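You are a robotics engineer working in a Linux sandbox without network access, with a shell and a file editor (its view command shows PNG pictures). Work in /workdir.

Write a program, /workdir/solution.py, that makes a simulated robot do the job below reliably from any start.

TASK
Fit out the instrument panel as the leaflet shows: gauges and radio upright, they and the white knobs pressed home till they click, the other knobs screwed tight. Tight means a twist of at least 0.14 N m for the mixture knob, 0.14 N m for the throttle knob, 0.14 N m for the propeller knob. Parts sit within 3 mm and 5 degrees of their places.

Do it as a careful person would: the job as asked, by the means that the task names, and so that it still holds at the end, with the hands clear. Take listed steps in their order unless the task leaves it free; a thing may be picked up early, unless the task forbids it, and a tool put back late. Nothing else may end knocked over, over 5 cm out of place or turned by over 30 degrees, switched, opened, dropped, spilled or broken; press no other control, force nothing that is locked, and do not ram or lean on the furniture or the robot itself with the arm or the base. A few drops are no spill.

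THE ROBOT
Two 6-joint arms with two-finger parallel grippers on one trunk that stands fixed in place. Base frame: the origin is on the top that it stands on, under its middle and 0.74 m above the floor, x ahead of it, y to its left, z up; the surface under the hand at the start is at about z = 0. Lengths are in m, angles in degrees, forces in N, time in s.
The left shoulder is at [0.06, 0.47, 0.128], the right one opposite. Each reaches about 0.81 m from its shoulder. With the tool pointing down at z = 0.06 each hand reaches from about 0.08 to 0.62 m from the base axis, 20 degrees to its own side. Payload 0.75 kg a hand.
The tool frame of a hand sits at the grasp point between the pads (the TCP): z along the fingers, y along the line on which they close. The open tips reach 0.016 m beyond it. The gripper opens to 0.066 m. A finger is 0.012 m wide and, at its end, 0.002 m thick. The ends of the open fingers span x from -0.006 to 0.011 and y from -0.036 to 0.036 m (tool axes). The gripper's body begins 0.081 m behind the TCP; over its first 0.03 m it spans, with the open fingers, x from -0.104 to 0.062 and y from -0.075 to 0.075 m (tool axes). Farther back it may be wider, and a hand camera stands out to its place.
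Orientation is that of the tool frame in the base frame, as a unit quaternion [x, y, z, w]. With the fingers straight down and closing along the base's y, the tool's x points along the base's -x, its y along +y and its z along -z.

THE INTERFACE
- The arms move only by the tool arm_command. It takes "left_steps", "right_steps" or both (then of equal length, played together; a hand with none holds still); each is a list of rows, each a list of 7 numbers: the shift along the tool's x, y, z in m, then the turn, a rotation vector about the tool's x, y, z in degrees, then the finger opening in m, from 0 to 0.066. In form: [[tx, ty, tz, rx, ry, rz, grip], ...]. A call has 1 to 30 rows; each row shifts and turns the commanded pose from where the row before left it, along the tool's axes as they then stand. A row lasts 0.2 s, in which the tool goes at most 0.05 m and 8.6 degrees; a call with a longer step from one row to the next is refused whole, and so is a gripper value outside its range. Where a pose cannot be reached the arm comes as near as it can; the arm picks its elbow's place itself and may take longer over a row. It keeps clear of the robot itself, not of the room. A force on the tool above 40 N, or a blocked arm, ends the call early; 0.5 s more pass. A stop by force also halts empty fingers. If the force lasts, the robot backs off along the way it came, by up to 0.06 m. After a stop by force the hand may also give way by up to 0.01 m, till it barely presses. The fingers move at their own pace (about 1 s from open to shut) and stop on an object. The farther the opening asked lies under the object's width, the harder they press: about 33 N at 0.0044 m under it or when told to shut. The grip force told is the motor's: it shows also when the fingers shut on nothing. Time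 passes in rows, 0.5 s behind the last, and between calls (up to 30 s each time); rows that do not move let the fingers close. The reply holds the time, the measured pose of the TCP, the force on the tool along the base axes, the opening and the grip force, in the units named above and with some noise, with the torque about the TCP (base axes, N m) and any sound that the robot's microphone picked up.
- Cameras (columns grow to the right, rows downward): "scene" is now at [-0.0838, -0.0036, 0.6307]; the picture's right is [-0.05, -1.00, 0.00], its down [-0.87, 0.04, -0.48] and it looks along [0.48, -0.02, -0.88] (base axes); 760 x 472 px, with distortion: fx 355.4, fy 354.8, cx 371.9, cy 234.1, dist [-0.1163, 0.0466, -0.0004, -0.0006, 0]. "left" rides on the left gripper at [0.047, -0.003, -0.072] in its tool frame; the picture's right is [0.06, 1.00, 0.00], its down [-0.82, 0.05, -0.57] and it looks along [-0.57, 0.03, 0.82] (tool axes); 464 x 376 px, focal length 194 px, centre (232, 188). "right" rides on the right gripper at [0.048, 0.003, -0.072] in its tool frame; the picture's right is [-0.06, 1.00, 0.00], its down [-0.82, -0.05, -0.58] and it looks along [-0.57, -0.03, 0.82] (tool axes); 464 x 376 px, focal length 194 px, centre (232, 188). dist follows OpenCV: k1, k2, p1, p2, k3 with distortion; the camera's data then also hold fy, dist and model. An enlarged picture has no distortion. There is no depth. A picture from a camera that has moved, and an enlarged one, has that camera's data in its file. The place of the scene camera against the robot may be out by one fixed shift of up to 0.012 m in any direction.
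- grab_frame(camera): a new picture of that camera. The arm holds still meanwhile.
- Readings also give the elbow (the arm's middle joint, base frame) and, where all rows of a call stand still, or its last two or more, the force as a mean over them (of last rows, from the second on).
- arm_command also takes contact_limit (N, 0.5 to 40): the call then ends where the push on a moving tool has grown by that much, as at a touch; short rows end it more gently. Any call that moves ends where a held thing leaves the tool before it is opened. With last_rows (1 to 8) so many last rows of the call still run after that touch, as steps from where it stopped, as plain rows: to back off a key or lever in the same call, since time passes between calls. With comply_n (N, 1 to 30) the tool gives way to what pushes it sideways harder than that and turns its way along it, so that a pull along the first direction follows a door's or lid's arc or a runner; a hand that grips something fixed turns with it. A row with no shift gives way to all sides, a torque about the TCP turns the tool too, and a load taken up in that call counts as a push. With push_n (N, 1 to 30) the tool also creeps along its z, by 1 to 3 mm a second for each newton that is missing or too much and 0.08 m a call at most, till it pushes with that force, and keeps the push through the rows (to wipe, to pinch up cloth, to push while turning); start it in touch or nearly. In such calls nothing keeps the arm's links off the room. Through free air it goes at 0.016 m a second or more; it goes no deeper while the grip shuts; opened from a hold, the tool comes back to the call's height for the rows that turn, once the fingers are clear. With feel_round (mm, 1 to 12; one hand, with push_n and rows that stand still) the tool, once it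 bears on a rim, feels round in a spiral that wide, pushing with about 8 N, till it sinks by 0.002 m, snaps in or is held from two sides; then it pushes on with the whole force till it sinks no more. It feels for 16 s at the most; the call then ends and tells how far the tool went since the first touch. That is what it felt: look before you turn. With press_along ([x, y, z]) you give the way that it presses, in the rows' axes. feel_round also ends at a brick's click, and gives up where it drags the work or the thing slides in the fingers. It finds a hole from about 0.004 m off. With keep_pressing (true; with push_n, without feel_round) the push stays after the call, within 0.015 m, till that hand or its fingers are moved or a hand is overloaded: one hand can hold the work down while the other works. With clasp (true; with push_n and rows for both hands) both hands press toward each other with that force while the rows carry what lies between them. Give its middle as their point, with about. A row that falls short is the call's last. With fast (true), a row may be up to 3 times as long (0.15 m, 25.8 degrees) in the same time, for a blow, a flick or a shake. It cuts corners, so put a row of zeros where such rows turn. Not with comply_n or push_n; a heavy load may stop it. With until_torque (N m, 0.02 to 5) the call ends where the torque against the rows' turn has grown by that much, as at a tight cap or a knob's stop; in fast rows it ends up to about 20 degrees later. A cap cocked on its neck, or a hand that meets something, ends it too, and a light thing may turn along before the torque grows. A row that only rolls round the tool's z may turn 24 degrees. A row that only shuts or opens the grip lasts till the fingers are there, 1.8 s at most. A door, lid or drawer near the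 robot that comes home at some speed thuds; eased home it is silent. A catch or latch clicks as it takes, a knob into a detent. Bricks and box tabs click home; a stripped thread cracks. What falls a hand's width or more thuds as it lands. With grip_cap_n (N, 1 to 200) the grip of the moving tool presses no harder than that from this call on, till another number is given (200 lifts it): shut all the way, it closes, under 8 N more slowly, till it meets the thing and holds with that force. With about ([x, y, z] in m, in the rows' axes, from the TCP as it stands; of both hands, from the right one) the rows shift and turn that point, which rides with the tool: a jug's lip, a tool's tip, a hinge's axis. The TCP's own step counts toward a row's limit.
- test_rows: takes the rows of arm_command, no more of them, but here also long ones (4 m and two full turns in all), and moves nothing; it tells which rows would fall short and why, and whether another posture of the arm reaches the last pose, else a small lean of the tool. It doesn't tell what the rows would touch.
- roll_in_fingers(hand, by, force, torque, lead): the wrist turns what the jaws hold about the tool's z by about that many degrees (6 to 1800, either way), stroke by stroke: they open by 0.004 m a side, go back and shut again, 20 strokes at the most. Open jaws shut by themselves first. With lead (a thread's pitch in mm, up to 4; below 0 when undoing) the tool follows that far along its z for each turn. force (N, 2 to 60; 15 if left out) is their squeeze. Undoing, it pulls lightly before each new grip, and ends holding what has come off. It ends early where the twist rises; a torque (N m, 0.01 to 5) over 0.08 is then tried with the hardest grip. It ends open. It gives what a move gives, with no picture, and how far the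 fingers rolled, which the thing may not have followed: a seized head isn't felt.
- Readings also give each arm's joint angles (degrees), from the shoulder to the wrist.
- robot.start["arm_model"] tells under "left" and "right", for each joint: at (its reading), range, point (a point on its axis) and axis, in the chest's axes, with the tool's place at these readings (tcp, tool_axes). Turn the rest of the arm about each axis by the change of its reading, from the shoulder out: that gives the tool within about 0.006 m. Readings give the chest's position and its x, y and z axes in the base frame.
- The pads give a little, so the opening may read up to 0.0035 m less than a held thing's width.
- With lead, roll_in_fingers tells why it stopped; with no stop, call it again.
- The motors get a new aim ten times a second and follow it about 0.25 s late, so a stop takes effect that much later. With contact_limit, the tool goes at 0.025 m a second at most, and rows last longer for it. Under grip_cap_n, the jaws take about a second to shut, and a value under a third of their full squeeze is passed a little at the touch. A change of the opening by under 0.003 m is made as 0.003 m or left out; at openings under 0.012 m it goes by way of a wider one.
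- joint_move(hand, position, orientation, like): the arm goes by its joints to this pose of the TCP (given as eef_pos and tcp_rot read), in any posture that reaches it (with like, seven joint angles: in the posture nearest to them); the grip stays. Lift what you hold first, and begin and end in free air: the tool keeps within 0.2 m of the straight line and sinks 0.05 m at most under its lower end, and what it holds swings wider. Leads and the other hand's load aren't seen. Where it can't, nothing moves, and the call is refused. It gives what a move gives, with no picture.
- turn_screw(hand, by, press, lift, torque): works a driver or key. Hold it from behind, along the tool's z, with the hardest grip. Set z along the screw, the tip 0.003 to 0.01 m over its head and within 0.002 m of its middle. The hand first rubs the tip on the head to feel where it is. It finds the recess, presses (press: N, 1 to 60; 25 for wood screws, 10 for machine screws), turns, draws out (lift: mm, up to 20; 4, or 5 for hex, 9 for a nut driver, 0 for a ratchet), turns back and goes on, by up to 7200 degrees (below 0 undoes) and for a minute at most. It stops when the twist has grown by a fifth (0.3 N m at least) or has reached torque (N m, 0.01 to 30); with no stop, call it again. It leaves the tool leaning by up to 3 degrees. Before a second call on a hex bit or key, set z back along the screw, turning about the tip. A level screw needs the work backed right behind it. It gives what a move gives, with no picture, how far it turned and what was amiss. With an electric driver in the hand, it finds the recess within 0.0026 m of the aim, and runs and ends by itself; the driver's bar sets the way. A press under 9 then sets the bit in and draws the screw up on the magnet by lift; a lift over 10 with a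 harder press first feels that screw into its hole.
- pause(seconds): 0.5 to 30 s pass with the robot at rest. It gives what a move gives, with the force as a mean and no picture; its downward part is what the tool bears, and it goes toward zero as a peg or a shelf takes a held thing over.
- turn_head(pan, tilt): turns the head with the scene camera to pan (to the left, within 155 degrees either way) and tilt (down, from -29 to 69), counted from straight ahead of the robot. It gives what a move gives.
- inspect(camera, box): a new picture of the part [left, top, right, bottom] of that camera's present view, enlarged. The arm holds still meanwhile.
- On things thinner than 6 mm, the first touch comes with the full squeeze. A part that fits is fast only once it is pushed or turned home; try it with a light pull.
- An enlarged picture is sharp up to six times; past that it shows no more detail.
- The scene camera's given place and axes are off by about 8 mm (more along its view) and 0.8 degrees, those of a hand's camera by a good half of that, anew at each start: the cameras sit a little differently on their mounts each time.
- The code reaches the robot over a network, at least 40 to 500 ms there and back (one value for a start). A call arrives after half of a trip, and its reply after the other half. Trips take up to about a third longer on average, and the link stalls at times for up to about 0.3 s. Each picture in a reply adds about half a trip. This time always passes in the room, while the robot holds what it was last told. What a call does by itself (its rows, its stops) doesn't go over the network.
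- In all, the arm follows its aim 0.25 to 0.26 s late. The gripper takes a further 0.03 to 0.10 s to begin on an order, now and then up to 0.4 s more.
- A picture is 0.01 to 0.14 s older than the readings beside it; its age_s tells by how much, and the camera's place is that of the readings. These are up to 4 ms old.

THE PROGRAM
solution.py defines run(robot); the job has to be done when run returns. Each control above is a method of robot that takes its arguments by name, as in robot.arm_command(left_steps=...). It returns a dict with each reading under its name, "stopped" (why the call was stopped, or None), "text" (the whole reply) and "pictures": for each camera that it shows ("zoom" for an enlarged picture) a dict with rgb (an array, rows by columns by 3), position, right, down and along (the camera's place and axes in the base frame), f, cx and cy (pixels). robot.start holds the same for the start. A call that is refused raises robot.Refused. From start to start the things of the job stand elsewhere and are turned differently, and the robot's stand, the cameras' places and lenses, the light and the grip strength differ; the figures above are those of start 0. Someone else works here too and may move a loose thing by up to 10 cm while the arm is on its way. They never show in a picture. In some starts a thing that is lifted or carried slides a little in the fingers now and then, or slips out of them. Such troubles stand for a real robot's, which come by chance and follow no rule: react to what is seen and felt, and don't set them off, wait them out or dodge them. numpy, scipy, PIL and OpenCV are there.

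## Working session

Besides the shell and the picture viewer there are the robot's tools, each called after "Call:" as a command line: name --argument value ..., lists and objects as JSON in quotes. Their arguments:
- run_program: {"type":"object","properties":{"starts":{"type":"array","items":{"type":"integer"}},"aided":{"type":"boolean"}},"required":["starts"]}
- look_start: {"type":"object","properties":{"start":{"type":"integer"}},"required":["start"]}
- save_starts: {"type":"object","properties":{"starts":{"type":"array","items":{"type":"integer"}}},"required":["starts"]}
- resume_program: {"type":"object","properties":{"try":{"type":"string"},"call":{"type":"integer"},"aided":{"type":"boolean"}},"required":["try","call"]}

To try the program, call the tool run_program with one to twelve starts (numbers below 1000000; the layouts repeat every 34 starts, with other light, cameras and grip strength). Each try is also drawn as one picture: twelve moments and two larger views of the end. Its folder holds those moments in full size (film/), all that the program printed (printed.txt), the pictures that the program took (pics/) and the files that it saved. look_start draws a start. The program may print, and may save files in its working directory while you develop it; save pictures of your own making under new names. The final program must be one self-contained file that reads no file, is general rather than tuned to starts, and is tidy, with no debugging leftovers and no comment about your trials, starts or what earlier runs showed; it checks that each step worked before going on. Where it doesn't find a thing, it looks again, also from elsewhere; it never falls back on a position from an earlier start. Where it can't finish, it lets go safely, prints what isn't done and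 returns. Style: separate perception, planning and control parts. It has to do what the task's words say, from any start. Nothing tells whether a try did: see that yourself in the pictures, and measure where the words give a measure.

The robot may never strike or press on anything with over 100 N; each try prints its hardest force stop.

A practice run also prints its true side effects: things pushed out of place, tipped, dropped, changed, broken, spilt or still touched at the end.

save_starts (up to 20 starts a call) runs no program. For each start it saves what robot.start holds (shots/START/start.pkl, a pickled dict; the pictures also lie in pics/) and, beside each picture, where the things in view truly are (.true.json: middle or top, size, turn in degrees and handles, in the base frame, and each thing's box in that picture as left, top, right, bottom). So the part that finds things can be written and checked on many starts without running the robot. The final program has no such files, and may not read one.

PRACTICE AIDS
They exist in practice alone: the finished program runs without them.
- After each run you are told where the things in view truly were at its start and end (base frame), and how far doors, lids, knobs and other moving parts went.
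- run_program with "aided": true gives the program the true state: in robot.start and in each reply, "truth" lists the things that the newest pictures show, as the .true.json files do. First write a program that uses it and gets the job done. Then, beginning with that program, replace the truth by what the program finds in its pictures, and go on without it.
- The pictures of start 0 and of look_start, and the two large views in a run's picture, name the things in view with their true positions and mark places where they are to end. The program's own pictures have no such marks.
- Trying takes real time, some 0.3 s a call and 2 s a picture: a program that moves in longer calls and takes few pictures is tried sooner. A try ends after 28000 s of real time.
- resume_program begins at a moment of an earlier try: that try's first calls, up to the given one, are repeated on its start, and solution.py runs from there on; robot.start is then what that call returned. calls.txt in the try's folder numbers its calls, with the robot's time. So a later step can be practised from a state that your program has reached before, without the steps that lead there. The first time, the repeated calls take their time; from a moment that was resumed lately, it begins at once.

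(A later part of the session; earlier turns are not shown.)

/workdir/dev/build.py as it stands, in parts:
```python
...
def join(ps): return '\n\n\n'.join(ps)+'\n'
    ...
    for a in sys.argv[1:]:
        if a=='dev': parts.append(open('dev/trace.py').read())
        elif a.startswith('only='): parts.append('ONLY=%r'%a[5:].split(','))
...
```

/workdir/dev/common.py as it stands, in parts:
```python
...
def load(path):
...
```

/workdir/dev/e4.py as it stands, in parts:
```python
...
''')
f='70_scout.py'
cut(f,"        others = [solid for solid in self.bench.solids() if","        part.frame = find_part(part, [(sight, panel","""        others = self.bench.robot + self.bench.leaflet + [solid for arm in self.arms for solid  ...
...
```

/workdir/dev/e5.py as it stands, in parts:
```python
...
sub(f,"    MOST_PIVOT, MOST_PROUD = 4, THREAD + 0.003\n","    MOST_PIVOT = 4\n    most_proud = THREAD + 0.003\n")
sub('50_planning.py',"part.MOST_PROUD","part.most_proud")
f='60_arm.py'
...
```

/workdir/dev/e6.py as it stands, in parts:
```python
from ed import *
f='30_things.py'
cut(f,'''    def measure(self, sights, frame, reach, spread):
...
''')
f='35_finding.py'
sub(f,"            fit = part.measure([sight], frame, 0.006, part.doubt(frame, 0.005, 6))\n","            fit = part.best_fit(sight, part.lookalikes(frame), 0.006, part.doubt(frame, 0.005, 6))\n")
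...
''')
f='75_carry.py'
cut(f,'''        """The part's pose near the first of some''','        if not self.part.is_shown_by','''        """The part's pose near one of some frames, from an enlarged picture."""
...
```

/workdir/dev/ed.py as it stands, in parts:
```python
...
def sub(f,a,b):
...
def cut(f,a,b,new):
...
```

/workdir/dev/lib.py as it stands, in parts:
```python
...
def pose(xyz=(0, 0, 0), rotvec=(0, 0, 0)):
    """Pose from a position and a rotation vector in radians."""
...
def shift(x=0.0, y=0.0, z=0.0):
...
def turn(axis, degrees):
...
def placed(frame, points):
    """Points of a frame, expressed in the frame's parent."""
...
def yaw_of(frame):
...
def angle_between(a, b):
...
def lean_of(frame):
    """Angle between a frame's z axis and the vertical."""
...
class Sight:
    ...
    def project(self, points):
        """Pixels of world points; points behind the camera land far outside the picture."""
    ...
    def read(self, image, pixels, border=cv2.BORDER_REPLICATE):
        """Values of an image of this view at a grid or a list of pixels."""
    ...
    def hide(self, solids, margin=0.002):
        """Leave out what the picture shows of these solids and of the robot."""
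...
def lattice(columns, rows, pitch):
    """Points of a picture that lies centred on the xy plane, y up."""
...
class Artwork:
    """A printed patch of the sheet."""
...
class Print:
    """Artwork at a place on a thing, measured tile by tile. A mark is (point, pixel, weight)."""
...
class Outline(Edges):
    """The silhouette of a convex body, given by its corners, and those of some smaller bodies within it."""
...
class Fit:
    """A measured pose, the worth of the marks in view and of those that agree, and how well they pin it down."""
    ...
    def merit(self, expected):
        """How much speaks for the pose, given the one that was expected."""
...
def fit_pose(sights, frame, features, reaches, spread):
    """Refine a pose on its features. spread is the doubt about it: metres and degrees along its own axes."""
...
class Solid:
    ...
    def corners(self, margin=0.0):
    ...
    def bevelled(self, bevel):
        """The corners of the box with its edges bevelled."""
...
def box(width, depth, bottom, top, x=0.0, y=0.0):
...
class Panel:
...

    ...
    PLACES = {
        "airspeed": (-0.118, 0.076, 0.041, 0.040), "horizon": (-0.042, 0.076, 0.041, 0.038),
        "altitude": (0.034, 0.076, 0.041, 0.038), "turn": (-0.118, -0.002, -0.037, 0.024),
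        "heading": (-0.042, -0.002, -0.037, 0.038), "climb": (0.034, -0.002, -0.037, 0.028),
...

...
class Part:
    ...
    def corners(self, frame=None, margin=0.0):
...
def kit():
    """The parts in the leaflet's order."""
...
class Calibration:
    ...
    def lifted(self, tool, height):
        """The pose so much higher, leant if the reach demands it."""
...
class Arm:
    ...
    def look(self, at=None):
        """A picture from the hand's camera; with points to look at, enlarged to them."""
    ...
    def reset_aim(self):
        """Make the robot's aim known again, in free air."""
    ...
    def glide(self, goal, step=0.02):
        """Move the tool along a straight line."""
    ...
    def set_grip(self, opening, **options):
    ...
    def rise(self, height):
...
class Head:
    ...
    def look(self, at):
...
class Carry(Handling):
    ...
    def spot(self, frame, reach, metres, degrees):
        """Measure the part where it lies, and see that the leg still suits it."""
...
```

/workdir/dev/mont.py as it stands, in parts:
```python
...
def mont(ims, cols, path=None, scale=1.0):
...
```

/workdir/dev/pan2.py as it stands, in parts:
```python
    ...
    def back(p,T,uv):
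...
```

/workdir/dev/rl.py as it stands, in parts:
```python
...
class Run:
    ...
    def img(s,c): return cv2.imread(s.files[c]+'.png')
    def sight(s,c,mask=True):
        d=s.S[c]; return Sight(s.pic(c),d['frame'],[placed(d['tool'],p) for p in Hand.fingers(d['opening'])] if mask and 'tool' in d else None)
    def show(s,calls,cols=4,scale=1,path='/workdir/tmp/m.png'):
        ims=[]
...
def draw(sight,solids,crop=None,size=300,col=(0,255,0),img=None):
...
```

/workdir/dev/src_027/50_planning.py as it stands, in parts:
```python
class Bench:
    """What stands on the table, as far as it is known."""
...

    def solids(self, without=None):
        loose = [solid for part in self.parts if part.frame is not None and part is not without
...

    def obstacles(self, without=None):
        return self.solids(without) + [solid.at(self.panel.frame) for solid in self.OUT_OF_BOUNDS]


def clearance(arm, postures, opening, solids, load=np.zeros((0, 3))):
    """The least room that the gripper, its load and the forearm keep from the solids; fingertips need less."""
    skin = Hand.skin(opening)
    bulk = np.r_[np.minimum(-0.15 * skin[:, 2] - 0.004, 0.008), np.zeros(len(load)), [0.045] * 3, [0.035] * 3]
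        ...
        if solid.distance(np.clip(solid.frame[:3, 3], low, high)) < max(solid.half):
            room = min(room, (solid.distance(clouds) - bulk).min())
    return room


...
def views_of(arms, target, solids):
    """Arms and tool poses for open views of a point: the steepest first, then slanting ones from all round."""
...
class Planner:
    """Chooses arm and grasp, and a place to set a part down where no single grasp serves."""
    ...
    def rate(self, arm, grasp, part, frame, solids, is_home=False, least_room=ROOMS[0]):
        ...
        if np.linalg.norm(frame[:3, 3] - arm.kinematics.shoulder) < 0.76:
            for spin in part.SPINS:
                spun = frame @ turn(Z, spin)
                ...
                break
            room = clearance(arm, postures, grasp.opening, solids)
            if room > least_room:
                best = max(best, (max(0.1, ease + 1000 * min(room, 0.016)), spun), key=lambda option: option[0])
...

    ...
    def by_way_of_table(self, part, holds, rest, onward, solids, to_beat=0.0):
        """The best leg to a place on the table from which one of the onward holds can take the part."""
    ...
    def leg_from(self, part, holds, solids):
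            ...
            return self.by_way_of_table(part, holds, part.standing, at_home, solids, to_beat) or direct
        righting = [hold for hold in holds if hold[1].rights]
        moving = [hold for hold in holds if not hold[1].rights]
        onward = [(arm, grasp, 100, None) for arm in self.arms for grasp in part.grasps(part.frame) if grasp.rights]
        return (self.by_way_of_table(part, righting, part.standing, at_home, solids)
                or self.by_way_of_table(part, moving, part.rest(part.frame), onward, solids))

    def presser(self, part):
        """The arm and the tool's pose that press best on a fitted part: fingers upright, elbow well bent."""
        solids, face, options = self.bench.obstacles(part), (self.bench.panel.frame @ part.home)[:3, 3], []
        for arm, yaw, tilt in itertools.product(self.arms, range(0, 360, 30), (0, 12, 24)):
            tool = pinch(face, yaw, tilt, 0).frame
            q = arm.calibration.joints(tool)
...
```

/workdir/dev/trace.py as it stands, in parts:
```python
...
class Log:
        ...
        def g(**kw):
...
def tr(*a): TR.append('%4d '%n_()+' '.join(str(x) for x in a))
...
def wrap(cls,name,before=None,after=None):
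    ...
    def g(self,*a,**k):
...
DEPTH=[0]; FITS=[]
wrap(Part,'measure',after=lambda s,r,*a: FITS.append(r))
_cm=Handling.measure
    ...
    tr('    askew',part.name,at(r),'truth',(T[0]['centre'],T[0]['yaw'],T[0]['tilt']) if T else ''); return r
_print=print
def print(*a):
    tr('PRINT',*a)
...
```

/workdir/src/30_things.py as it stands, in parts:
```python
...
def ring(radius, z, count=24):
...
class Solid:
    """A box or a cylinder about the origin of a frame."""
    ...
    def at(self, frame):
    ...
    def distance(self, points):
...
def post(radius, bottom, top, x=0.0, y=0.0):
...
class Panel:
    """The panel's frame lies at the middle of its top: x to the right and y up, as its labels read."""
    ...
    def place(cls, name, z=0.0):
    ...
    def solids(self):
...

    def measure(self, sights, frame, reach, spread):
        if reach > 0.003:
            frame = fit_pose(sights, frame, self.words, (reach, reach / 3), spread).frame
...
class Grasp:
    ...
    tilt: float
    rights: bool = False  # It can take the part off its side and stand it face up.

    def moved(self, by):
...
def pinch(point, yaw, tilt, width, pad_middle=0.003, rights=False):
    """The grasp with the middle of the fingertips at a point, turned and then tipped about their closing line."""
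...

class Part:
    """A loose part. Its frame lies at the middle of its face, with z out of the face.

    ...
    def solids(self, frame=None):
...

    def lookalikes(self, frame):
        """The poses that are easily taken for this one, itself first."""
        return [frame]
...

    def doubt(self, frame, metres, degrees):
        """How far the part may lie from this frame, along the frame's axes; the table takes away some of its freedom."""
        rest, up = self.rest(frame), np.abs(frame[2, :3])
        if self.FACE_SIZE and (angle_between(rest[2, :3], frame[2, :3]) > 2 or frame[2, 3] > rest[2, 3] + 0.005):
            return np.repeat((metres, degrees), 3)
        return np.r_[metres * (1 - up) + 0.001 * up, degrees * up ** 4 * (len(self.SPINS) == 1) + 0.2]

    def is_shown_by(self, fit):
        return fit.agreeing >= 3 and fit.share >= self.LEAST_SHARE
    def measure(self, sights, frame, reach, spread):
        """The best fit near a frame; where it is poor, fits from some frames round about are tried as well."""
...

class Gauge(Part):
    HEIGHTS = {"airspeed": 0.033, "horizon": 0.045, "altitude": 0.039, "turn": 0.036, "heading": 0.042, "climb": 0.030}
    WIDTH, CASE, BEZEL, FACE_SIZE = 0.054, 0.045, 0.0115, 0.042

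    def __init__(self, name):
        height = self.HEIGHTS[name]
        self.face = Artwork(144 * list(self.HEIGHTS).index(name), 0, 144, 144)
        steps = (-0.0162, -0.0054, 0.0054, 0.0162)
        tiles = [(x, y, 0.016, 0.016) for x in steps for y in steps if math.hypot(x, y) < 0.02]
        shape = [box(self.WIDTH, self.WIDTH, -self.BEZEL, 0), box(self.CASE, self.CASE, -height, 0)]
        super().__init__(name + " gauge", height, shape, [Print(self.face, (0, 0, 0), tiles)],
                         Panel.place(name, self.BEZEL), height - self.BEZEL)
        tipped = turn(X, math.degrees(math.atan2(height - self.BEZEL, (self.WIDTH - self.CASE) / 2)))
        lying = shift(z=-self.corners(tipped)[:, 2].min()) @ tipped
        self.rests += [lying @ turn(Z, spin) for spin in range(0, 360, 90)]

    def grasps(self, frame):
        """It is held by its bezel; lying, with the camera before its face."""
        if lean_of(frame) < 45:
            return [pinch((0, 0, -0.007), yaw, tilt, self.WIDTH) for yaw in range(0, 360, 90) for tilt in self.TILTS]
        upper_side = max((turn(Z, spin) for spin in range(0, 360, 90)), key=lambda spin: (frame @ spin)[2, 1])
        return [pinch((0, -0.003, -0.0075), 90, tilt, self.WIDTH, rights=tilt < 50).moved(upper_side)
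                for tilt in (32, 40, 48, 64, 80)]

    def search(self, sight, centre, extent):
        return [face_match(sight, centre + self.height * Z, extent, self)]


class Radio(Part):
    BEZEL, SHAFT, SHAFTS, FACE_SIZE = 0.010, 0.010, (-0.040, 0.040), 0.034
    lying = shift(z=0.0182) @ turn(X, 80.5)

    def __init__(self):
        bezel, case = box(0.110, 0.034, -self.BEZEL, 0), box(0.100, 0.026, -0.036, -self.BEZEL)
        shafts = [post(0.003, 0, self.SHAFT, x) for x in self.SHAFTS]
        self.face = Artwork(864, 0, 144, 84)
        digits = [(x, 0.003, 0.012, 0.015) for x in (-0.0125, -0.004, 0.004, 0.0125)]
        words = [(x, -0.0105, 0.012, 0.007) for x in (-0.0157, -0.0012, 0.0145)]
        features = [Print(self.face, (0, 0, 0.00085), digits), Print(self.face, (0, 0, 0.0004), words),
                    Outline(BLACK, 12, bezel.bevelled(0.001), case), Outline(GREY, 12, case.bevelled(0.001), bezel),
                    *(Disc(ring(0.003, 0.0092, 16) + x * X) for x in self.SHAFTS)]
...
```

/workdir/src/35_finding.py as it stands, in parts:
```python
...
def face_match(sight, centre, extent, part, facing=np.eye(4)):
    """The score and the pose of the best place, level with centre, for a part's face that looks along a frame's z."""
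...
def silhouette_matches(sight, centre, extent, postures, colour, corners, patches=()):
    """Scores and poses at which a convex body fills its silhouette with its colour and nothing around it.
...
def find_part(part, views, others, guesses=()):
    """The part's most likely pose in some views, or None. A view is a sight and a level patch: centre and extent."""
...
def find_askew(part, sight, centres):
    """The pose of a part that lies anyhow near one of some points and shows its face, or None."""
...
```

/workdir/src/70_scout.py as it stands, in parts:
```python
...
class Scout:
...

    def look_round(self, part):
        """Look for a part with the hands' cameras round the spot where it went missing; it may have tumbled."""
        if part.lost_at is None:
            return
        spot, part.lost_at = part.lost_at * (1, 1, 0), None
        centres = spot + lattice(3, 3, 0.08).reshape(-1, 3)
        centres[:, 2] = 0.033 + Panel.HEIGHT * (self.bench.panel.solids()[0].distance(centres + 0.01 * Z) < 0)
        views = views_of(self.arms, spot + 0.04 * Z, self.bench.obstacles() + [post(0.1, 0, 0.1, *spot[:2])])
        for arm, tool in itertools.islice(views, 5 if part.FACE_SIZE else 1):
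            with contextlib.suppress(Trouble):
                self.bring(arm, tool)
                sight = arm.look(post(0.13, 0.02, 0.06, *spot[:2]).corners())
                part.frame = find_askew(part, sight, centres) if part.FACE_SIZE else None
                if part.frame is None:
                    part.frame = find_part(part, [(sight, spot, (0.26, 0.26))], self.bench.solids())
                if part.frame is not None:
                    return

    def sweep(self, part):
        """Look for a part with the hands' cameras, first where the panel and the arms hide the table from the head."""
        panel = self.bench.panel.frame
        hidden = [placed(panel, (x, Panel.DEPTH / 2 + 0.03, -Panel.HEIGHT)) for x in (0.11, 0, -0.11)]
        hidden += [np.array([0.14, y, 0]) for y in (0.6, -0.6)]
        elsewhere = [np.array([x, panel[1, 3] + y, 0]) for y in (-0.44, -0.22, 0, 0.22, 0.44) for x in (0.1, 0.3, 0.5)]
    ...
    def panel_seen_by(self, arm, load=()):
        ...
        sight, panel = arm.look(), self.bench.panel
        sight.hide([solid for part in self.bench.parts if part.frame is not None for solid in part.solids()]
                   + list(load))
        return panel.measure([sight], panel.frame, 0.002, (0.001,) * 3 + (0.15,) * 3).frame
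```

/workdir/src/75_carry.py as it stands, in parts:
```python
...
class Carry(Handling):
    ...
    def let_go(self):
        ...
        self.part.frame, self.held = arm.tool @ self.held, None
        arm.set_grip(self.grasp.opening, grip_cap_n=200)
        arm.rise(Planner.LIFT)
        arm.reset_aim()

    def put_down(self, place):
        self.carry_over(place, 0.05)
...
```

```bash
cd /workdir/dev; python3 - <<'E'
from rl import *
K={p.name.split()[0]:p for p in kit()}
def rounded(width,r,z,n=5):
    a=np.radians([q*90+k*90/(n-1) for q in range(4) for k in range(n)]); c=np.repeat([(1,1),(-1,1),(-1,-1),(1,-1)],n,0)*(width/2-r)
    return np.c_[c+r*np.c_[np.cos(a),np.sin(a)],np.full(len(a),z)]
ims=[]
R=Run('029_start54'); g=K['climb']; F=R.S[275]['fits'][0][2]
def ov(R,c,F,g):
    s=R.sight(c); im=np.ascontiguousarray(np.clip((s.rgb[...,::-1]/255)**0.6*255,0,255).astype(np.uint8))
    px=s.project(g.corners(F)); cc=(px.min(0)+px.max(0))/2; k=220/((px.max(0)-px.min(0)).max()*0.6)
    M=np.array([[k,0,220-k*cc[0]],[0,k,220-k*cc[1]]]); im=cv2.warpAffine(im,M,(440,440),flags=cv2.INTER_CUBIC)
    for b,col in((np.r_[rounded(.054,.006,-.0115),rounded(.054,.006,-0.001)],(0,255,0)),(box(.045,.045,-g.height,-.0115).bevelled(0.001),(255,0,255))):
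        p=s.project(placed(F,b))@M[:,:2].T+M[:,2]; cv2.polylines(im,[cv2.convexHull((p*16).astype(np.int32))],True,col,1,cv2.LINE_AA,4)
    return im
for c in(275,284): ims.append(ov(R,c,R.S[c]['fits'][0][2],g))
ims.append(ov(R,268,F,g))
R=Run('028_start17'); g=K['altitude']
cs=[c for c in R.S if 377<c<400 and R.S[c].get('fits')]; print(cs)
ims.append(ov(R,cs[0],R.S[cs[0]]['fits'][0][2],g)); F=R.S[cs[0]]['fits'][0][2]
for c in(371,375): ims.append(ov(R,c,F,g))
mont(ims,3,'/workdir/tmp/m.png',1)
R=Run('029_start41'); cv2.imwrite('/workdir/tmp/n.png',np.hstack([R.img(268),R.img(269)]))
E
```

```text
[379, 381, 387, 389, 391, 393]
```

View /workdir/tmp/m.png

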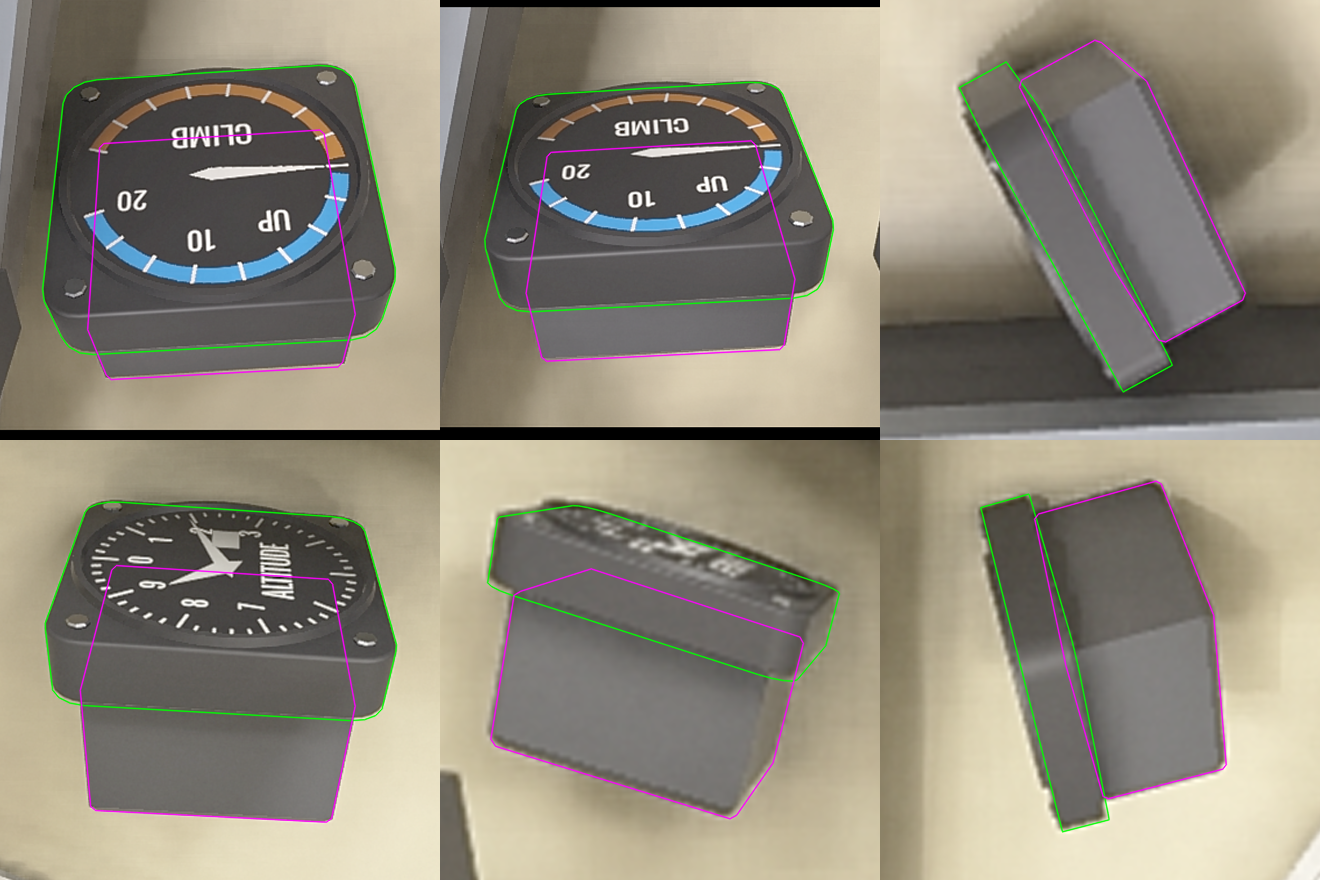

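View /workdir/tmp/n.png

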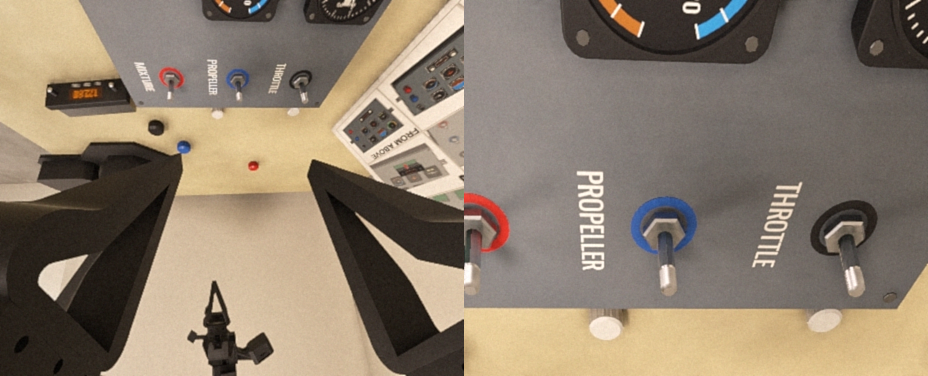

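```bash
cd /workdir/dev; python3 - <<'E'
from ed import *
f='30_things.py'
sub(f,'''    rights: bool = False  # It can take the part off its side and stand it face up.
''','''    rights: bool = False  # It can turn the part a quarter of a turn nearer to standing face up.
''')
sub(f,'''    def lookalikes(self, frame):
        """The poses that are easily''','''    def righted(self, frame):
        """The posture on the table into which a part that lies so is turned next."""
        return self.standing

    def spins(self, frame):
        """The turns about its z that make no difference to taking the part at a pose."""
        return self.SPINS

    def features_in(self, sight, frame):
        return self.features

    def lookalikes(self, frame):
        """The poses that are easily''')
cut(f,'    def measure(self, sights, frame, reach, spread):\n        """The best fit','class Gauge','''    def measure(self, sight, frame, reach, spread):
        """The best fit near a frame; where it is poor, fits from some frames round about are tried as well."""
        reaches = [r for r in (reach, reach / 2, reach / 4) if r > 0.001] + [0.001, 0.001]
        features = self.features_in(sight, frame)
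        best = fit_pose([sight], frame, features, reaches, spread)
        steps = np.diag(np.r_[spread[:3], np.radians(spread[3:])])[np.r_[spread] > (0.0015,) * 3 + (1.5,) * 3]
        for step in [sign * step for step in steps[::-1] for sign in (2, -2)]:
            if best.share < 0.8:
                other = fit_pose([sight], frame @ pose(step[:3], step[3:]), features, reaches, spread)
                best = other if other.agreeing > best.agreeing else best
        return best

    def best_fit(self, sight, frames, reach, spread):
        """The fit near the first of some frames that fits well, or else the best one."""
        fits = []
        for frame in frames:
            fits.append(self.measure(sight, frame, reach, spread))
            if fits[-1].share > 0.85:
                break
        return max(fits, key=lambda fit: fit.merit(frames[0]))


''')
cut(f,'class Gauge','class Radio','''class Gauge(Part):
    HEIGHTS = {"airspeed": 0.033, "horizon": 0.045, "altitude": 0.039, "turn": 0.036, "heading": 0.042, "climb": 0.030}
    WIDTH, CASE, BEZEL, FACE_SIZE = 0.054, 0.045, 0.0115, 0.042
    QUARTERS = (0, 90, 180, 270)
    face_down = turn(X, 180)

    def __init__(self, name):
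        height = self.HEIGHTS[name]
        self.face = Artwork(144 * list(self.HEIGHTS).index(name), 0, 144, 144)
        steps = (-0.0162, -0.0054, 0.0054, 0.0162)
        tiles = [(x, y, 0.016, 0.016) for x in steps for y in steps if math.hypot(x, y) < 0.02]
        bezel, case = box(self.WIDTH, self.WIDTH, -self.BEZEL, 0), box(self.CASE, self.CASE, -height, -self.BEZEL)
        super().__init__(name + " gauge", height, [bezel, case], [Print(self.face, (0, 0, 0), tiles)],
                         Panel.place(name, self.BEZEL), height - self.BEZEL)
        rounded = [ring(0.005, 0, 12) + corner for corner in box(0.044, 0.044, -self.BEZEL, -0.0005).corners()]
        self.outlines = [Outline(None, 8, np.concatenate(rounded), case), Outline(None, 8, case.bevelled(0.001), bezel)]
        tipped = turn(X, math.degrees(math.atan2(height - self.BEZEL, (self.WIDTH - self.CASE) / 2)))
        self.lying = shift(z=-self.corners(tipped)[:, 2].min()) @ tipped
        self.rests += [self.face_down, *(self.lying @ turn(Z, spin) for spin in self.QUARTERS)]

    def righted(self, frame):
        return self.lying if lean_of(frame) > 135 else self.standing

    def spins(self, frame):
        return self.QUARTERS if lean_of(frame) > 135 else self.SPINS

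    def features_in(self, sight, frame):
        facing = angle_between(sight.frame[:3, 3] - frame[:3, 3], frame[:3, 2])
        return self.features + self.outlines if facing > 65 or lean_of(frame) > 45 else self.features

    def lookalikes(self, frame):
        return [frame @ turn(Z, spin) for spin in self.QUARTERS] if 45 < lean_of(frame) < 135 else [frame]

    def grasps(self, frame):
        """Standing, it is held by its bezel; face down, by its case; lying, by its bezel or by face and back."""
        if lean_of(frame) < 45:
            return [pinch((0, 0, -0.007), yaw, tilt, self.WIDTH) for yaw in self.QUARTERS for tilt in self.TILTS]
        if lean_of(frame) > 135:
            ways = (90, 0), (90, 24), (90, 45), (90, 52), (270, -38), (270, -46)
            return [pinch((0, 0.006, 0.018), yaw, tilt, self.CASE, rights=abs(tilt) > 30).moved(turn(Y, 180))
                    for yaw, tilt in ways]
        grasps = [pinch((0, -0.003, -0.0075), yaw, sign * tilt, self.WIDTH, rights=tilt < 50)
                  for yaw, sign in ((90, 1), (270, -1)) for tilt in (32, 40, 48, 64, 80)]
        grasps += [pinch((0, 0, 0), yaw, tilt, self.height).moved(shift(0, 0.004, -self.height / 2) @ turn(X, -90))
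                   for yaw in (0, 180) for tilt in (0, 20, -20)]
        upper_side = max((turn(Z, spin) for spin in self.QUARTERS), key=lambda spin: (frame @ spin)[2, 1])
        return [grasp.moved(upper_side) for grasp in grasps]

    def search(self, sight, centre, extent):
        return [face_match(sight, centre + self.height * Z, extent, self)]

    def search_tumbled(self, sight, centre, extent, colour):
        """The best places for it face down, and on its side facing each of four ways."""
        groups = [[turn(Z, first + yaw) @ rest for yaw in range(0, 90, 10)]
                  for first, rest in [(0, self.face_down), *((first, self.lying) for first in self.QUARTERS)]]
        return [match for postures in groups
                for match in silhouette_matches(sight, centre, extent, postures, colour, self.corners(np.eye(4)))[:2]]


''')
f='35_finding.py'
s=open('src/'+f).read().rstrip('\n')+'''


def find_tumbled(gauge, sight, centre, extent, colour, others):
    """The pose of a gauge that lies on its side or face down on a level patch, by its outline; or None."""
    sight.hide(others)
    matches = sorted(gauge.search_tumbled(sight, centre, extent, colour), key=lambda match: -match[0])
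    sight.hide([])
    fits = []
    for score, frame in matches[:6]:
        if score > 0.45:
            up = np.abs(frame[2, :3])
            fit = gauge.best_fit(sight, gauge.lookalikes(frame), 0.006, np.r_[0.005 - 0.004 * up, 8 * up ** 4 + 0.2])
            fits += [fit] * bool(fit.agreeing >= 6 and fit.share > 0.6)
    return max(fits, key=lambda fit: fit.share).frame if fits else None
'''
open('src/'+f,'w').write(s)
f='50_planning.py'
sub(f,'''def clearance(arm, postures, opening, solids, load=np.zeros((0, 3))):
    """The least room that the gripper, its load and the forearm keep from the solids; fingertips need less."""
''','''def clearance(arm, postures, opening, solids, load=np.zeros((0, 3)), strict=False):
    """The least room that the gripper, its load and the forearm keep from the solids.

    Fingertips need less; if strict, they too have no room where they touch.
    """
''')
sub(f,'''            room = min(room, (solid.distance(clouds) - bulk).min())
''','''            distances = solid.distance(clouds)
            room = min(room, (distances - bulk).min(), 4 * distances.min() if strict else room)
''')
sub(f,'for spin in part.SPINS:','for spin in part.spins(frame):')
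sub(f,'room = clearance(arm, postures, grasp.opening, solids)\n','room = clearance(arm, postures, grasp.opening, solids, strict=True)\n')
cut(f,'        righting = [hold','    def presser','''        righting = [hold for hold in holds if hold[1].rights]
        moving = [hold for hold in holds if not hold[1].rights]
        righted = part.righted(part.frame)
        onward = at_home if righted is part.standing else self.righting_holds(part, righted)
        return (self.by_way_of_table(part, righting, righted, onward, solids)
                or self.by_way_of_table(part, moving, part.rest(part.frame), self.righting_holds(part, part.frame), solids))

    def righting_holds(self, part, frame):
        return [(arm, grasp, 100, None) for arm in self.arms for grasp in part.grasps(frame) if grasp.rights]

''')
f='75_carry.py'
sub(f,'''        arm.set_grip(self.grasp.opening, grip_cap_n=200)
        arm.rise(Planner.LIFT)
        arm.reset_aim()

    def put_down''','''        arm.set_grip(self.grasp.opening, grip_cap_n=200)
        arm.glide(arm.calibration.lifted(arm.tool @ shift(z=-0.05), 0.01))
        arm.reset_aim()

    def put_down''')
sub('dev/trace.py',"wrap(Part,'measure',after=lambda s,r,*a: FITS.append(r))","wrap(Part,'measure',after=lambda s,r,*a: FITS.append(r))")
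E
python3 build.py
cat > t_tum.py <<'E'
from rl import *
import time,lib
K={p.name.split()[0]:p for p in kit()}
cases={'028_start17':[('horizon',range(132,142)),('altitude',range(371,378))],'028_start4':[('airspeed',range(57,66)),('altitude',[345,347,356,358,361]),('climb',range(563,574))],'029_start54':[('climb',range(266,272))]}
if len(sys.argv)>1: cases={k:[c for c in v if c[0] in sys.argv[1:]] for k,v in cases.items()}
ims=[]
for n,cs in cases.items():
    R=Run(n); ST=pickle.load(open(R.dir+'/states.pkl','rb'))
    for name,calls in cs:
        S=pickle.loads(ST[max(k for k in ST if k<=calls[0])]); B=Bench([np.array([0.06,y,0.128]) for y in(0.47,-0.47)]); B.panel.frame=S['panel']; B.leaflet=[Solid(**s) for s in S['leaflet']]
        for p,(f,k) in zip(B.parts,S['parts']): p.frame=f if not p.name.startswith(name) else None
        for c in calls:
            if c not in R.files or 'hand' not in R.S.get(c,{}): continue
            t=[t for t in R.L[c][2].get('truth') or [] if t['name'].split()[0]==name][0]; s=R.sight(c); spot=np.r_[np.array(t['centre'][:2])+(0.035,-0.03),0]
            on=t['centre'][2]>0.05; t0=time.time(); g=K[name]; FS=[]
            bf=g.best_fit; g.best_fit=lambda *a:(FS.append(bf(*a)),FS[-1])[1]
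            if on:
                holes=[box(*(Panel.SLOT if k=='radio' else Panel.HOLE),-0.001,0).at(B.panel.frame@Panel.place(k)) for k in list(Panel.PLACES)[:7]]
                f=find_tumbled(g,s,spot+0.051*Z,(0.26,0.26),'black',holes+[x for x in B.solids() if x.half[0]<0.16])
            else: f=find_tumbled(g,s,spot,(0.26,0.26),'any',B.solids())
            del g.best_fit
            print(n[4:],c,name,t['centre'],t['yaw'],t['tilt'],'->',None if f is None else (placed(f,(0,0,-g.height/2)).round(3),round(lean_of(f)),round(yaw_of(f))),' '.join('%.0f/%.0f(%d)'%(x.agreeing,x.in_view,lean_of(x.frame)) for x in FS),'%.0fs'%(time.time()-t0),flush=True)
            s.hide([]); ims.append(draw(s,g.solids(f) if f is not None else [],box(.07,.07,-.03,.03).at(pose(t['centre'])).corners(),200))
mont(ims,7,'/workdir/tmp/m.png',1)
E
python3 t_tum.py
```

```text
start17 132 horizon [0.468, 0.435, 0.025] -88.0 82 -> (array([0.475, 0.427, 0.026]), 82, 92) 5/6(179) 5/8(82) 7/8(95) 7/8(82) 5/10(82) 5/8(82) 4s
start17 134 horizon [0.468, 0.435, 0.025] -88.0 82 -> (array([0.475, 0.426, 0.024]), 83, -88) 6/14(82) 12/16(82) 8/13(179) 9/27(82) 6/14(82) 7/14(87) 9s
start17 137 horizon [0.468, 0.435, 0.025] -88.0 82 -> (array([0.475, 0.427, 0.024]), 82, 92) 6/11(179) 10/11(82) 5/23(82) 8/11(96) 6/11(82) 10/11(82) 6s
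start17 139 horizon [0.468, 0.435, 0.025] -88.0 82 -> (array([0.474, 0.423, 0.027]), 83, 90) 6/11(179) 9/12(82) 7/11(82) 6/12(82) 7/24(79) 6/12(82) 7s
start17 141 horizon [0.468, 0.435, 0.025] -88.0 82 -> (array([0.475, 0.426, 0.023]), 82, 91) 6/8(179) 8/8(82) 6/21(82) 7/21(82) 8/8(82) 5/9(86) 6s
start17 371 altitude [0.465, 0.171, 0.025] -164.0 80 -> (array([0.471, 0.162, 0.026]), 81, -75) 5/9(81) 7/9(80) 5/9(179) 5/9(80) 5/8(80) 4/8(81) 5s
start17 373 altitude [0.465, 0.171, 0.025] -164.0 80 -> None 5/23(81) 6/11(81) 6/11(179) 5/23(80) 5/23(80) 6/11(81) 9s
start17 375 altitude [0.465, 0.171, 0.025] -164.0 80 -> (array([0.471, 0.165, 0.026]), 81, -73) 9/9(80) 4/8(179) 5/9(81) 5/9(80) 4/9(80) 5/9(80) 5s
start17 377 altitude [0.465, 0.171, 0.025] -164.0 80 -> (array([0.475, 0.165, 0.018]), 180, 16) 11/24(80) 8/12(179) 6/24(80) 7/12(80) 7/24(80) 5/12(81) 9s
start4 57 airspeed [0.384, 0.252, 0.017] 72.0 180 -> None 3/7(78) 4/7(179) 3/19(79) 4/8(78) 4/20(78) 3/7(78) 6s
start4 59 airspeed [0.384, 0.252, 0.017] 72.0 180 -> (array([0.389, 0.246, 0.019]), 180, 73) 7/14(78) 6/13(78) 6/14(62) 8/11(179) 7/13(93) 6/12(78) 8s
start4 61 airspeed [0.384, 0.252, 0.017] 72.0 180 -> None 6/12(78) 6/8(179) 7/15(78) 4/10(78) 6/15(79) 5/12(68) 7s
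start4 63 airspeed [0.384, 0.252, 0.017] 72.0 180 -> None 4/8(179) 4/8(78) 3/20(78) 4/20(78) 4/8(78) 2/7(179) 6s
start4 65 airspeed [0.384, 0.252, 0.017] 72.0 180 -> (array([0.386, 0.247, 0.014]), 180, 73) 8/10(179) 6/21(78) 5/22(78) 4/21(78) 6/10(78) 3/9(78) 9s
start4 345 altitude [0.502, 0.396, 0.025] -54.0 80 -> None 6/6(80) 4/6(179) 3/6(80) 4/6(96) 4/19(80) 3/6(80) 6s
start4 347 altitude [0.502, 0.396, 0.025] -54.0 80 -> (array([0.503, 0.392, 0.024]), 80, -54) 6/11(179) 23/23(80) 6/15(80) 6/12(91) 7/14(80) 4/20(80) 8s
start4 356 altitude [0.502, 0.396, 0.025] -54.0 80 -> (array([0.503, 0.392, 0.025]), 81, 126) 8/9(80) 5/9(179) 7/10(79) 6/9(80) 4/9(80) 4/9(80) 4s
start4 358 altitude [0.502, 0.396, 0.025] -54.0 80 -> (array([0.503, 0.392, 0.024]), 81, -54) 6/9(179) 12/13(80) 6/9(88) 5/9(80) 6/9(80) 4/10(80) 6s
start4 361 altitude [0.502, 0.396, 0.025] -54.0 80 -> (array([0.503, 0.391, 0.024]), 80, -54) 23/22(80) 5/11(93) 6/10(179) 6/10(82) 5/10(80) 3/7(80) 7s
start4 563 climb [0.286, -0.026, 0.067] 150.0 180 -> None 4/12(76) 6/25(76) 5/12(179) 8/24(76) 4/11(76) 4/11(76) 8s
start4 566 climb [0.286, -0.026, 0.067] 150.0 180 -> None 5/14(76) 4/13(179) 4/26(77) 4/10(76) 5/26(76) 3/8(77) 9s
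start4 568 climb [0.286, -0.026, 0.067] 150.0 180 -> (array([ 0.289, -0.032,  0.065]), 180, 60) 8/8(179) 4/22(76) 4/21(76) 4/9(95) 5/9(76) 5/9(76) 8s
start4 571 climb [0.286, -0.026, 0.067] 150.0 180 -> None 5/15(76) 6/25(76) 5/15(76) 3/10(179) 5/15(76) 3/11(77) 10s
start4 573 climb [0.286, -0.026, 0.067] 150.0 180 -> None 3/7(76) 6/6(179) 4/7(76) 4/14(76) 4/18(76) 3/6(76) 7s
start54 266 climb [0.443, -0.144, 0.025] -159.0 75 -> None 6/7(76) 4/8(77) 4/7(76) 5/8(179) 4/7(76) 5/7(77) 5s
start54 268 climb [0.443, -0.144, 0.025] -159.0 75 -> (array([ 0.45 , -0.159,  0.029]), 99, -70) 4/8(76) 5/8(76) 4/9(179) 6/8(99) 4/9(76) 3/6(76) 6s
start54 271 climb [0.443, -0.144, 0.025] -159.0 75 -> (array([ 0.442, -0.16 ,  0.024]), 76, -159) 21/24(75) 7/9(179) 5/11(76) 8/24(78) 4/12(76) 4/11(76) 6s
```

View /workdir/tmp/m.png

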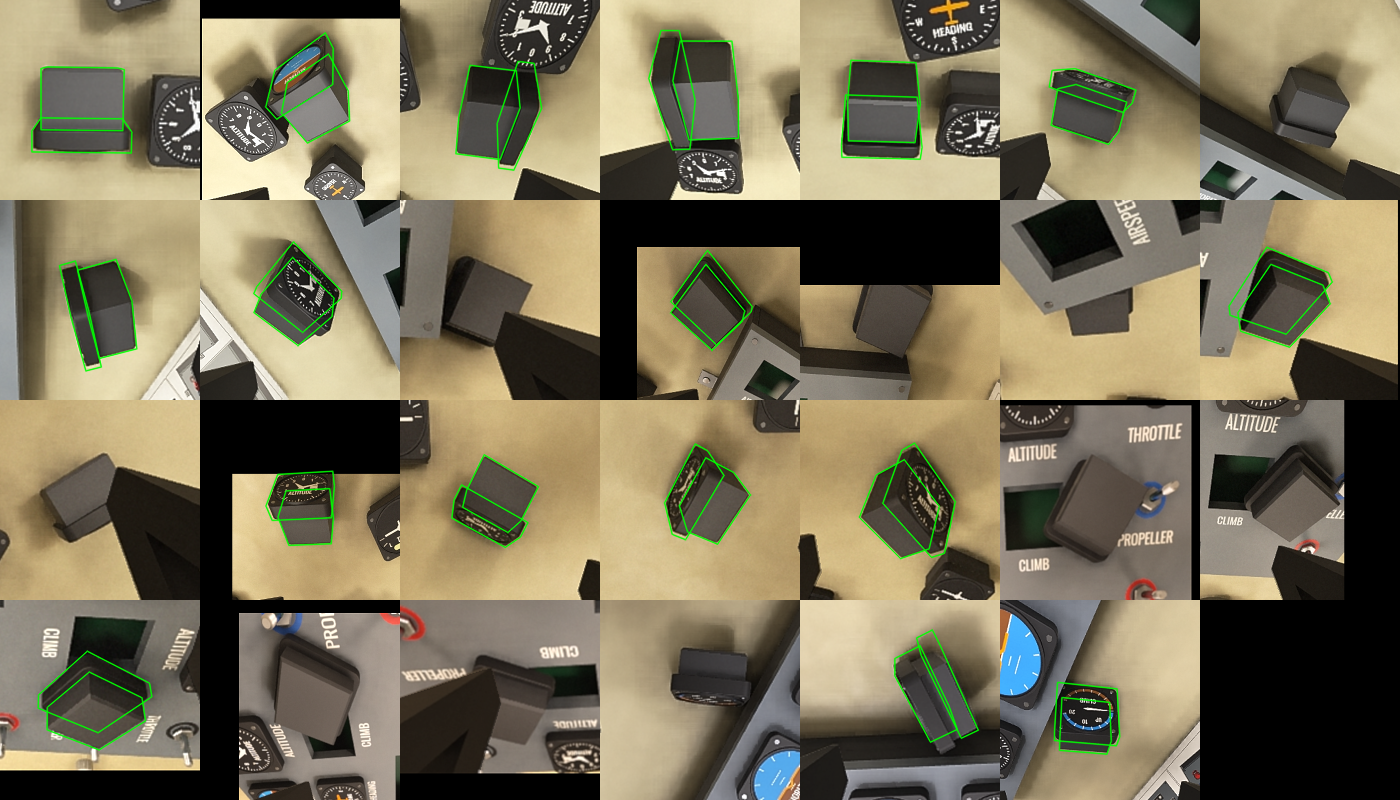

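```bash
cd /workdir/dev; python3 - <<'E'
from ed import *
f='30_things.py'
sub(f,'''        """The fit near the first of some frames that fits well, or else the best one."""
        fits = []
        for frame in frames:
            fits.append(self.measure(sight, frame, reach, spread))
''','''        """The fit near the first of some frames that fits well, or else the best one; spread is along the first's axes."""
        fits = []
        for frame in frames:
            shares = (frames[0][:3, :3].T @ frame[:3, :3]) ** 2
            fits.append(self.measure(sight, frame, reach, np.sqrt(np.reshape(spread, (2, 3)) ** 2 @ shares).ravel()))
''')
cut(f,'    def doubt(self','    def is_shown_by','''    def doubt(self, frame, metres, degrees):
        """How far the part may lie from this frame, along the frame's axes."""
        rest = self.rest(frame)
        if self.FACE_SIZE and (angle_between(rest[2, :3], frame[2, :3]) > 2 or frame[2, 3] > rest[2, 3] + 0.005):
            return np.repeat((metres, degrees), 3)
        return level_doubt(frame, metres, degrees * (len(self.SPINS) == 1))

''')
sub(f,'''class Part:
''','''def level_doubt(frame, metres, degrees):
    """The doubt about a pose, along its axes, where it can only slide and turn on a level top."""
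    up = np.abs(frame[2, :3])
    return np.r_[metres * (1 - up) + 0.001 * up, degrees * up ** 4 + 0.2]


class Part:
''')
f='35_finding.py'
cut(f,'def find_tumbled',None,'''def find_tumbled(gauge, sights, levels):
    """The pose of a gauge that lies on its side or face down, by its outline in several views; or None.

    A level is the middle of a patch, the colour in which the gauge stands out there, and the solids to leave out.
    """
    def fitted(views, frame, reaches):
        return fit_pose(views, frame, gauge.outlines, reaches, level_doubt(frame, 0.005, 8))

    fits = []
    for sight, (centre, colour, others) in itertools.product(sights, levels):
        sight.hide(others)
        matches = sorted(gauge.search_tumbled(sight, centre, (0.26, 0.26), colour), key=lambda match: -match[0])
        sight.hide([])
        fits += [fitted([sight], frame, (0.008, 0.004, 0.002, 0.001)) for score, frame in matches[:6] if score > 0.4]
    fits = sorted(fits, key=lambda fit: -fit.share * min(fit.agreeing, 6))[:10]
    fits = [fitted(sights, fit.frame, (0.004, 0.002, 0.001)) for fit in fits]
    return max((fit for fit in fits if fit.agreeing > 12 and fit.share > 0.5), key=lambda fit: fit.agreeing,
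               default=Fit(None, 0, 0, None)).frame
''')
f='30_things.py'
sub(f,'''    def measure(self, sights, frame, reach, spread):
        if reach > 0.003:''','''    def openings(self):
        return [box(*(self.SLOT if name == "radio" else self.HOLE), -0.001, 0).at(self.frame @ self.place(name))
                for name in list(self.PLACES)[:7]]

    def measure(self, sights, frame, reach, spread):
        if reach > 0.003:''')
f='70_scout.py'
cut(f,'    def look_round','    def sweep','''    def look_round(self, part):
        """Look for a part with the hands' cameras round the spot where it went missing; it may have tumbled."""
        if part.lost_at is None:
            return
        spot, part.lost_at, sights = part.lost_at * (1, 1, 0), None, []
        panel, solids = self.bench.panel, self.bench.solids()
        centres = spot + lattice(3, 3, 0.08).reshape(-1, 3)
        centres[:, 2] = 0.033 + Panel.HEIGHT * (panel.solids()[0].distance(centres + 0.01 * Z) < 0)
        views = views_of(self.arms, spot + 0.04 * Z, self.bench.obstacles() + [post(0.1, 0, 0.1, *spot[:2])])
        for arm, tool in itertools.islice(views, 5 if part.FACE_SIZE else 1):
            with contextlib.suppress(Trouble):
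                self.bring(arm, tool)
                sights.append(arm.look(post(0.14, 0.02, 0.06, *spot[:2]).corners()))
                part.frame = find_askew(part, sights[-1], centres) if part.FACE_SIZE else None
                if part.frame is None:
                    part.frame = find_part(part, [(sights[-1], spot, (0.26, 0.26))], solids)
                if part.frame is not None:
                    return
        if isinstance(part, Gauge):
            dark_on_panel = panel.openings() + self.bench.part_solids()
            part.frame = find_tumbled(part, sights, [(spot, "any", solids), (spot + Panel.HEIGHT * Z, "black", dark_on_panel)])

''')
sub(f,'''        sight.hide([solid for part in self.bench.parts if part.frame is not None for solid in part.solids()]
                   + list(load))
''','''        sight.hide(self.bench.part_solids() + list(load))
''')
f='50_planning.py'
cut(f,'    def solids(self, without','    def obstacles','''    def part_solids(self, without=None):
        return [solid for part in self.parts if part.frame is not None and part is not without
                for solid in part.solids()]

    def solids(self, without=None):
        return self.robot + self.panel.solids() + self.leaflet + self.part_solids(without)

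''')
sub('dev/trace.py',"_print=print\n","""_ft=find_tumbled
def find_tumbled(part,*a):
    r=_ft(part,*a); tr('    tumbled',part.name,at(r)); return r
_print=print
""")
E
python3 build.py
cat > t_tum.py <<'E'
from rl import *
import time,lib
K={p.name.split()[0]:p for p in kit()}
cases={'028_start17':[('horizon',range(132,142)),('altitude',range(371,378))],'028_start4':[('airspeed',range(57,66)),('altitude',[345,347,356,358,361]),('climb',range(563,574))],'029_start54':[('climb',range(266,272))]}
FS=[]; fp=lib.fit_pose
def f2(sights,*a):
    r=fp(sights,*a)
    if len(sights)>1: FS.append(r)
    return r
lib.fit_pose=f2
for n,cs in cases.items():
    R=Run(n); ST=pickle.load(open(R.dir+'/states.pkl','rb'))
    for name,calls in cs:
        S=pickle.loads(ST[max(k for k in ST if k<=calls[0])]); B=Bench([np.array([0.06,y,0.128]) for y in(0.47,-0.47)]); B.panel.frame=S['panel']; B.leaflet=[Solid(**s) for s in S['leaflet']]
        for p,(f,k) in zip(B.parts,S['parts']): p.frame=f if not p.name.startswith(name) else None
        calls=[c for c in calls if c in R.files and 'hand' in R.S.get(c,{})]; c=calls[0]
        t=[t for t in R.L[c][2].get('truth') or [] if t['name'].split()[0]==name][0]; spot=np.r_[np.array(t['centre'][:2])+(0.035,-0.03),0]
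        t0=time.time(); g=K[name]; FS.clear()
        f=find_tumbled(g,[R.sight(c) for c in calls],[(spot,'any',B.solids()),(spot+0.051*Z,'black',B.panel.openings()+B.part_solids())])
        print(n[4:],c,name,t['centre'],t['yaw'],t['tilt'],'->',None if f is None else (placed(f,(0,0,-g.height/2)).round(3),round(lean_of(f)),round(yaw_of(f))),' '.join('%.0f/%.0f(%d)'%(x.agreeing,x.in_view,lean_of(x.frame)) for x in FS),'%.0fs'%(time.time()-t0),flush=True)
E
python3 t_tum.py
```

```text
start17 132 horizon [0.468, 0.435, 0.025] -88.0 82 -> (array([0.475, 0.426, 0.024]), 82, 92) 43/53(82) 44/53(82) 43/53(82) 44/53(82) 44/53(82) 44/53(82) 44/53(82) 23/50(179) 24/54(82) 29/53(82) 4s
start17 371 altitude [0.465, 0.171, 0.025] -164.0 80 -> (array([0.471, 0.162, 0.024]), 81, -74) 34/40(80) 34/39(80) 34/39(80) 14/37(179) 17/40(80) 18/38(179) 17/40(80) 16/39(179) 16/40(80) 15/41(80) 4s
start4 57 airspeed [0.384, 0.252, 0.017] 72.0 180 -> (array([0.386, 0.247, 0.014]), 180, 73) 17/41(179) 32/41(179) 16/45(78) 14/49(78) 13/50(78) 11/47(78) 18/47(78) 14/50(78) 32/41(179) 13/52(78) 3s
start4 345 altitude [0.502, 0.396, 0.025] -54.0 80 -> (array([0.503, 0.392, 0.024]), 81, 126) 44/46(80) 44/46(80) 44/46(80) 44/46(80) 44/46(80) 24/47(80) 23/43(179) 19/43(179) 17/46(80) 24/43(179) 4s
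start4 563 climb [0.286, -0.026, 0.067] 150.0 180 -> (array([ 0.289, -0.031,  0.066]), 180, 61) 42/52(179) 18/51(76) 10/56(76) 13/48(76) 16/47(179) 12/53(76) 15/54(76) 18/50(179) 16/53(76) 14/52(76) 2s
start54 266 climb [0.443, -0.144, 0.025] -159.0 75 -> (array([ 0.442, -0.16 ,  0.024]), 77, -159) 23/26(76) 15/24(179) 17/26(76) 10/27(76) 10/31(179) 10/26(76) 11/29(76) 10/26(76) 13/28(179) 11/28(179) 3s
```

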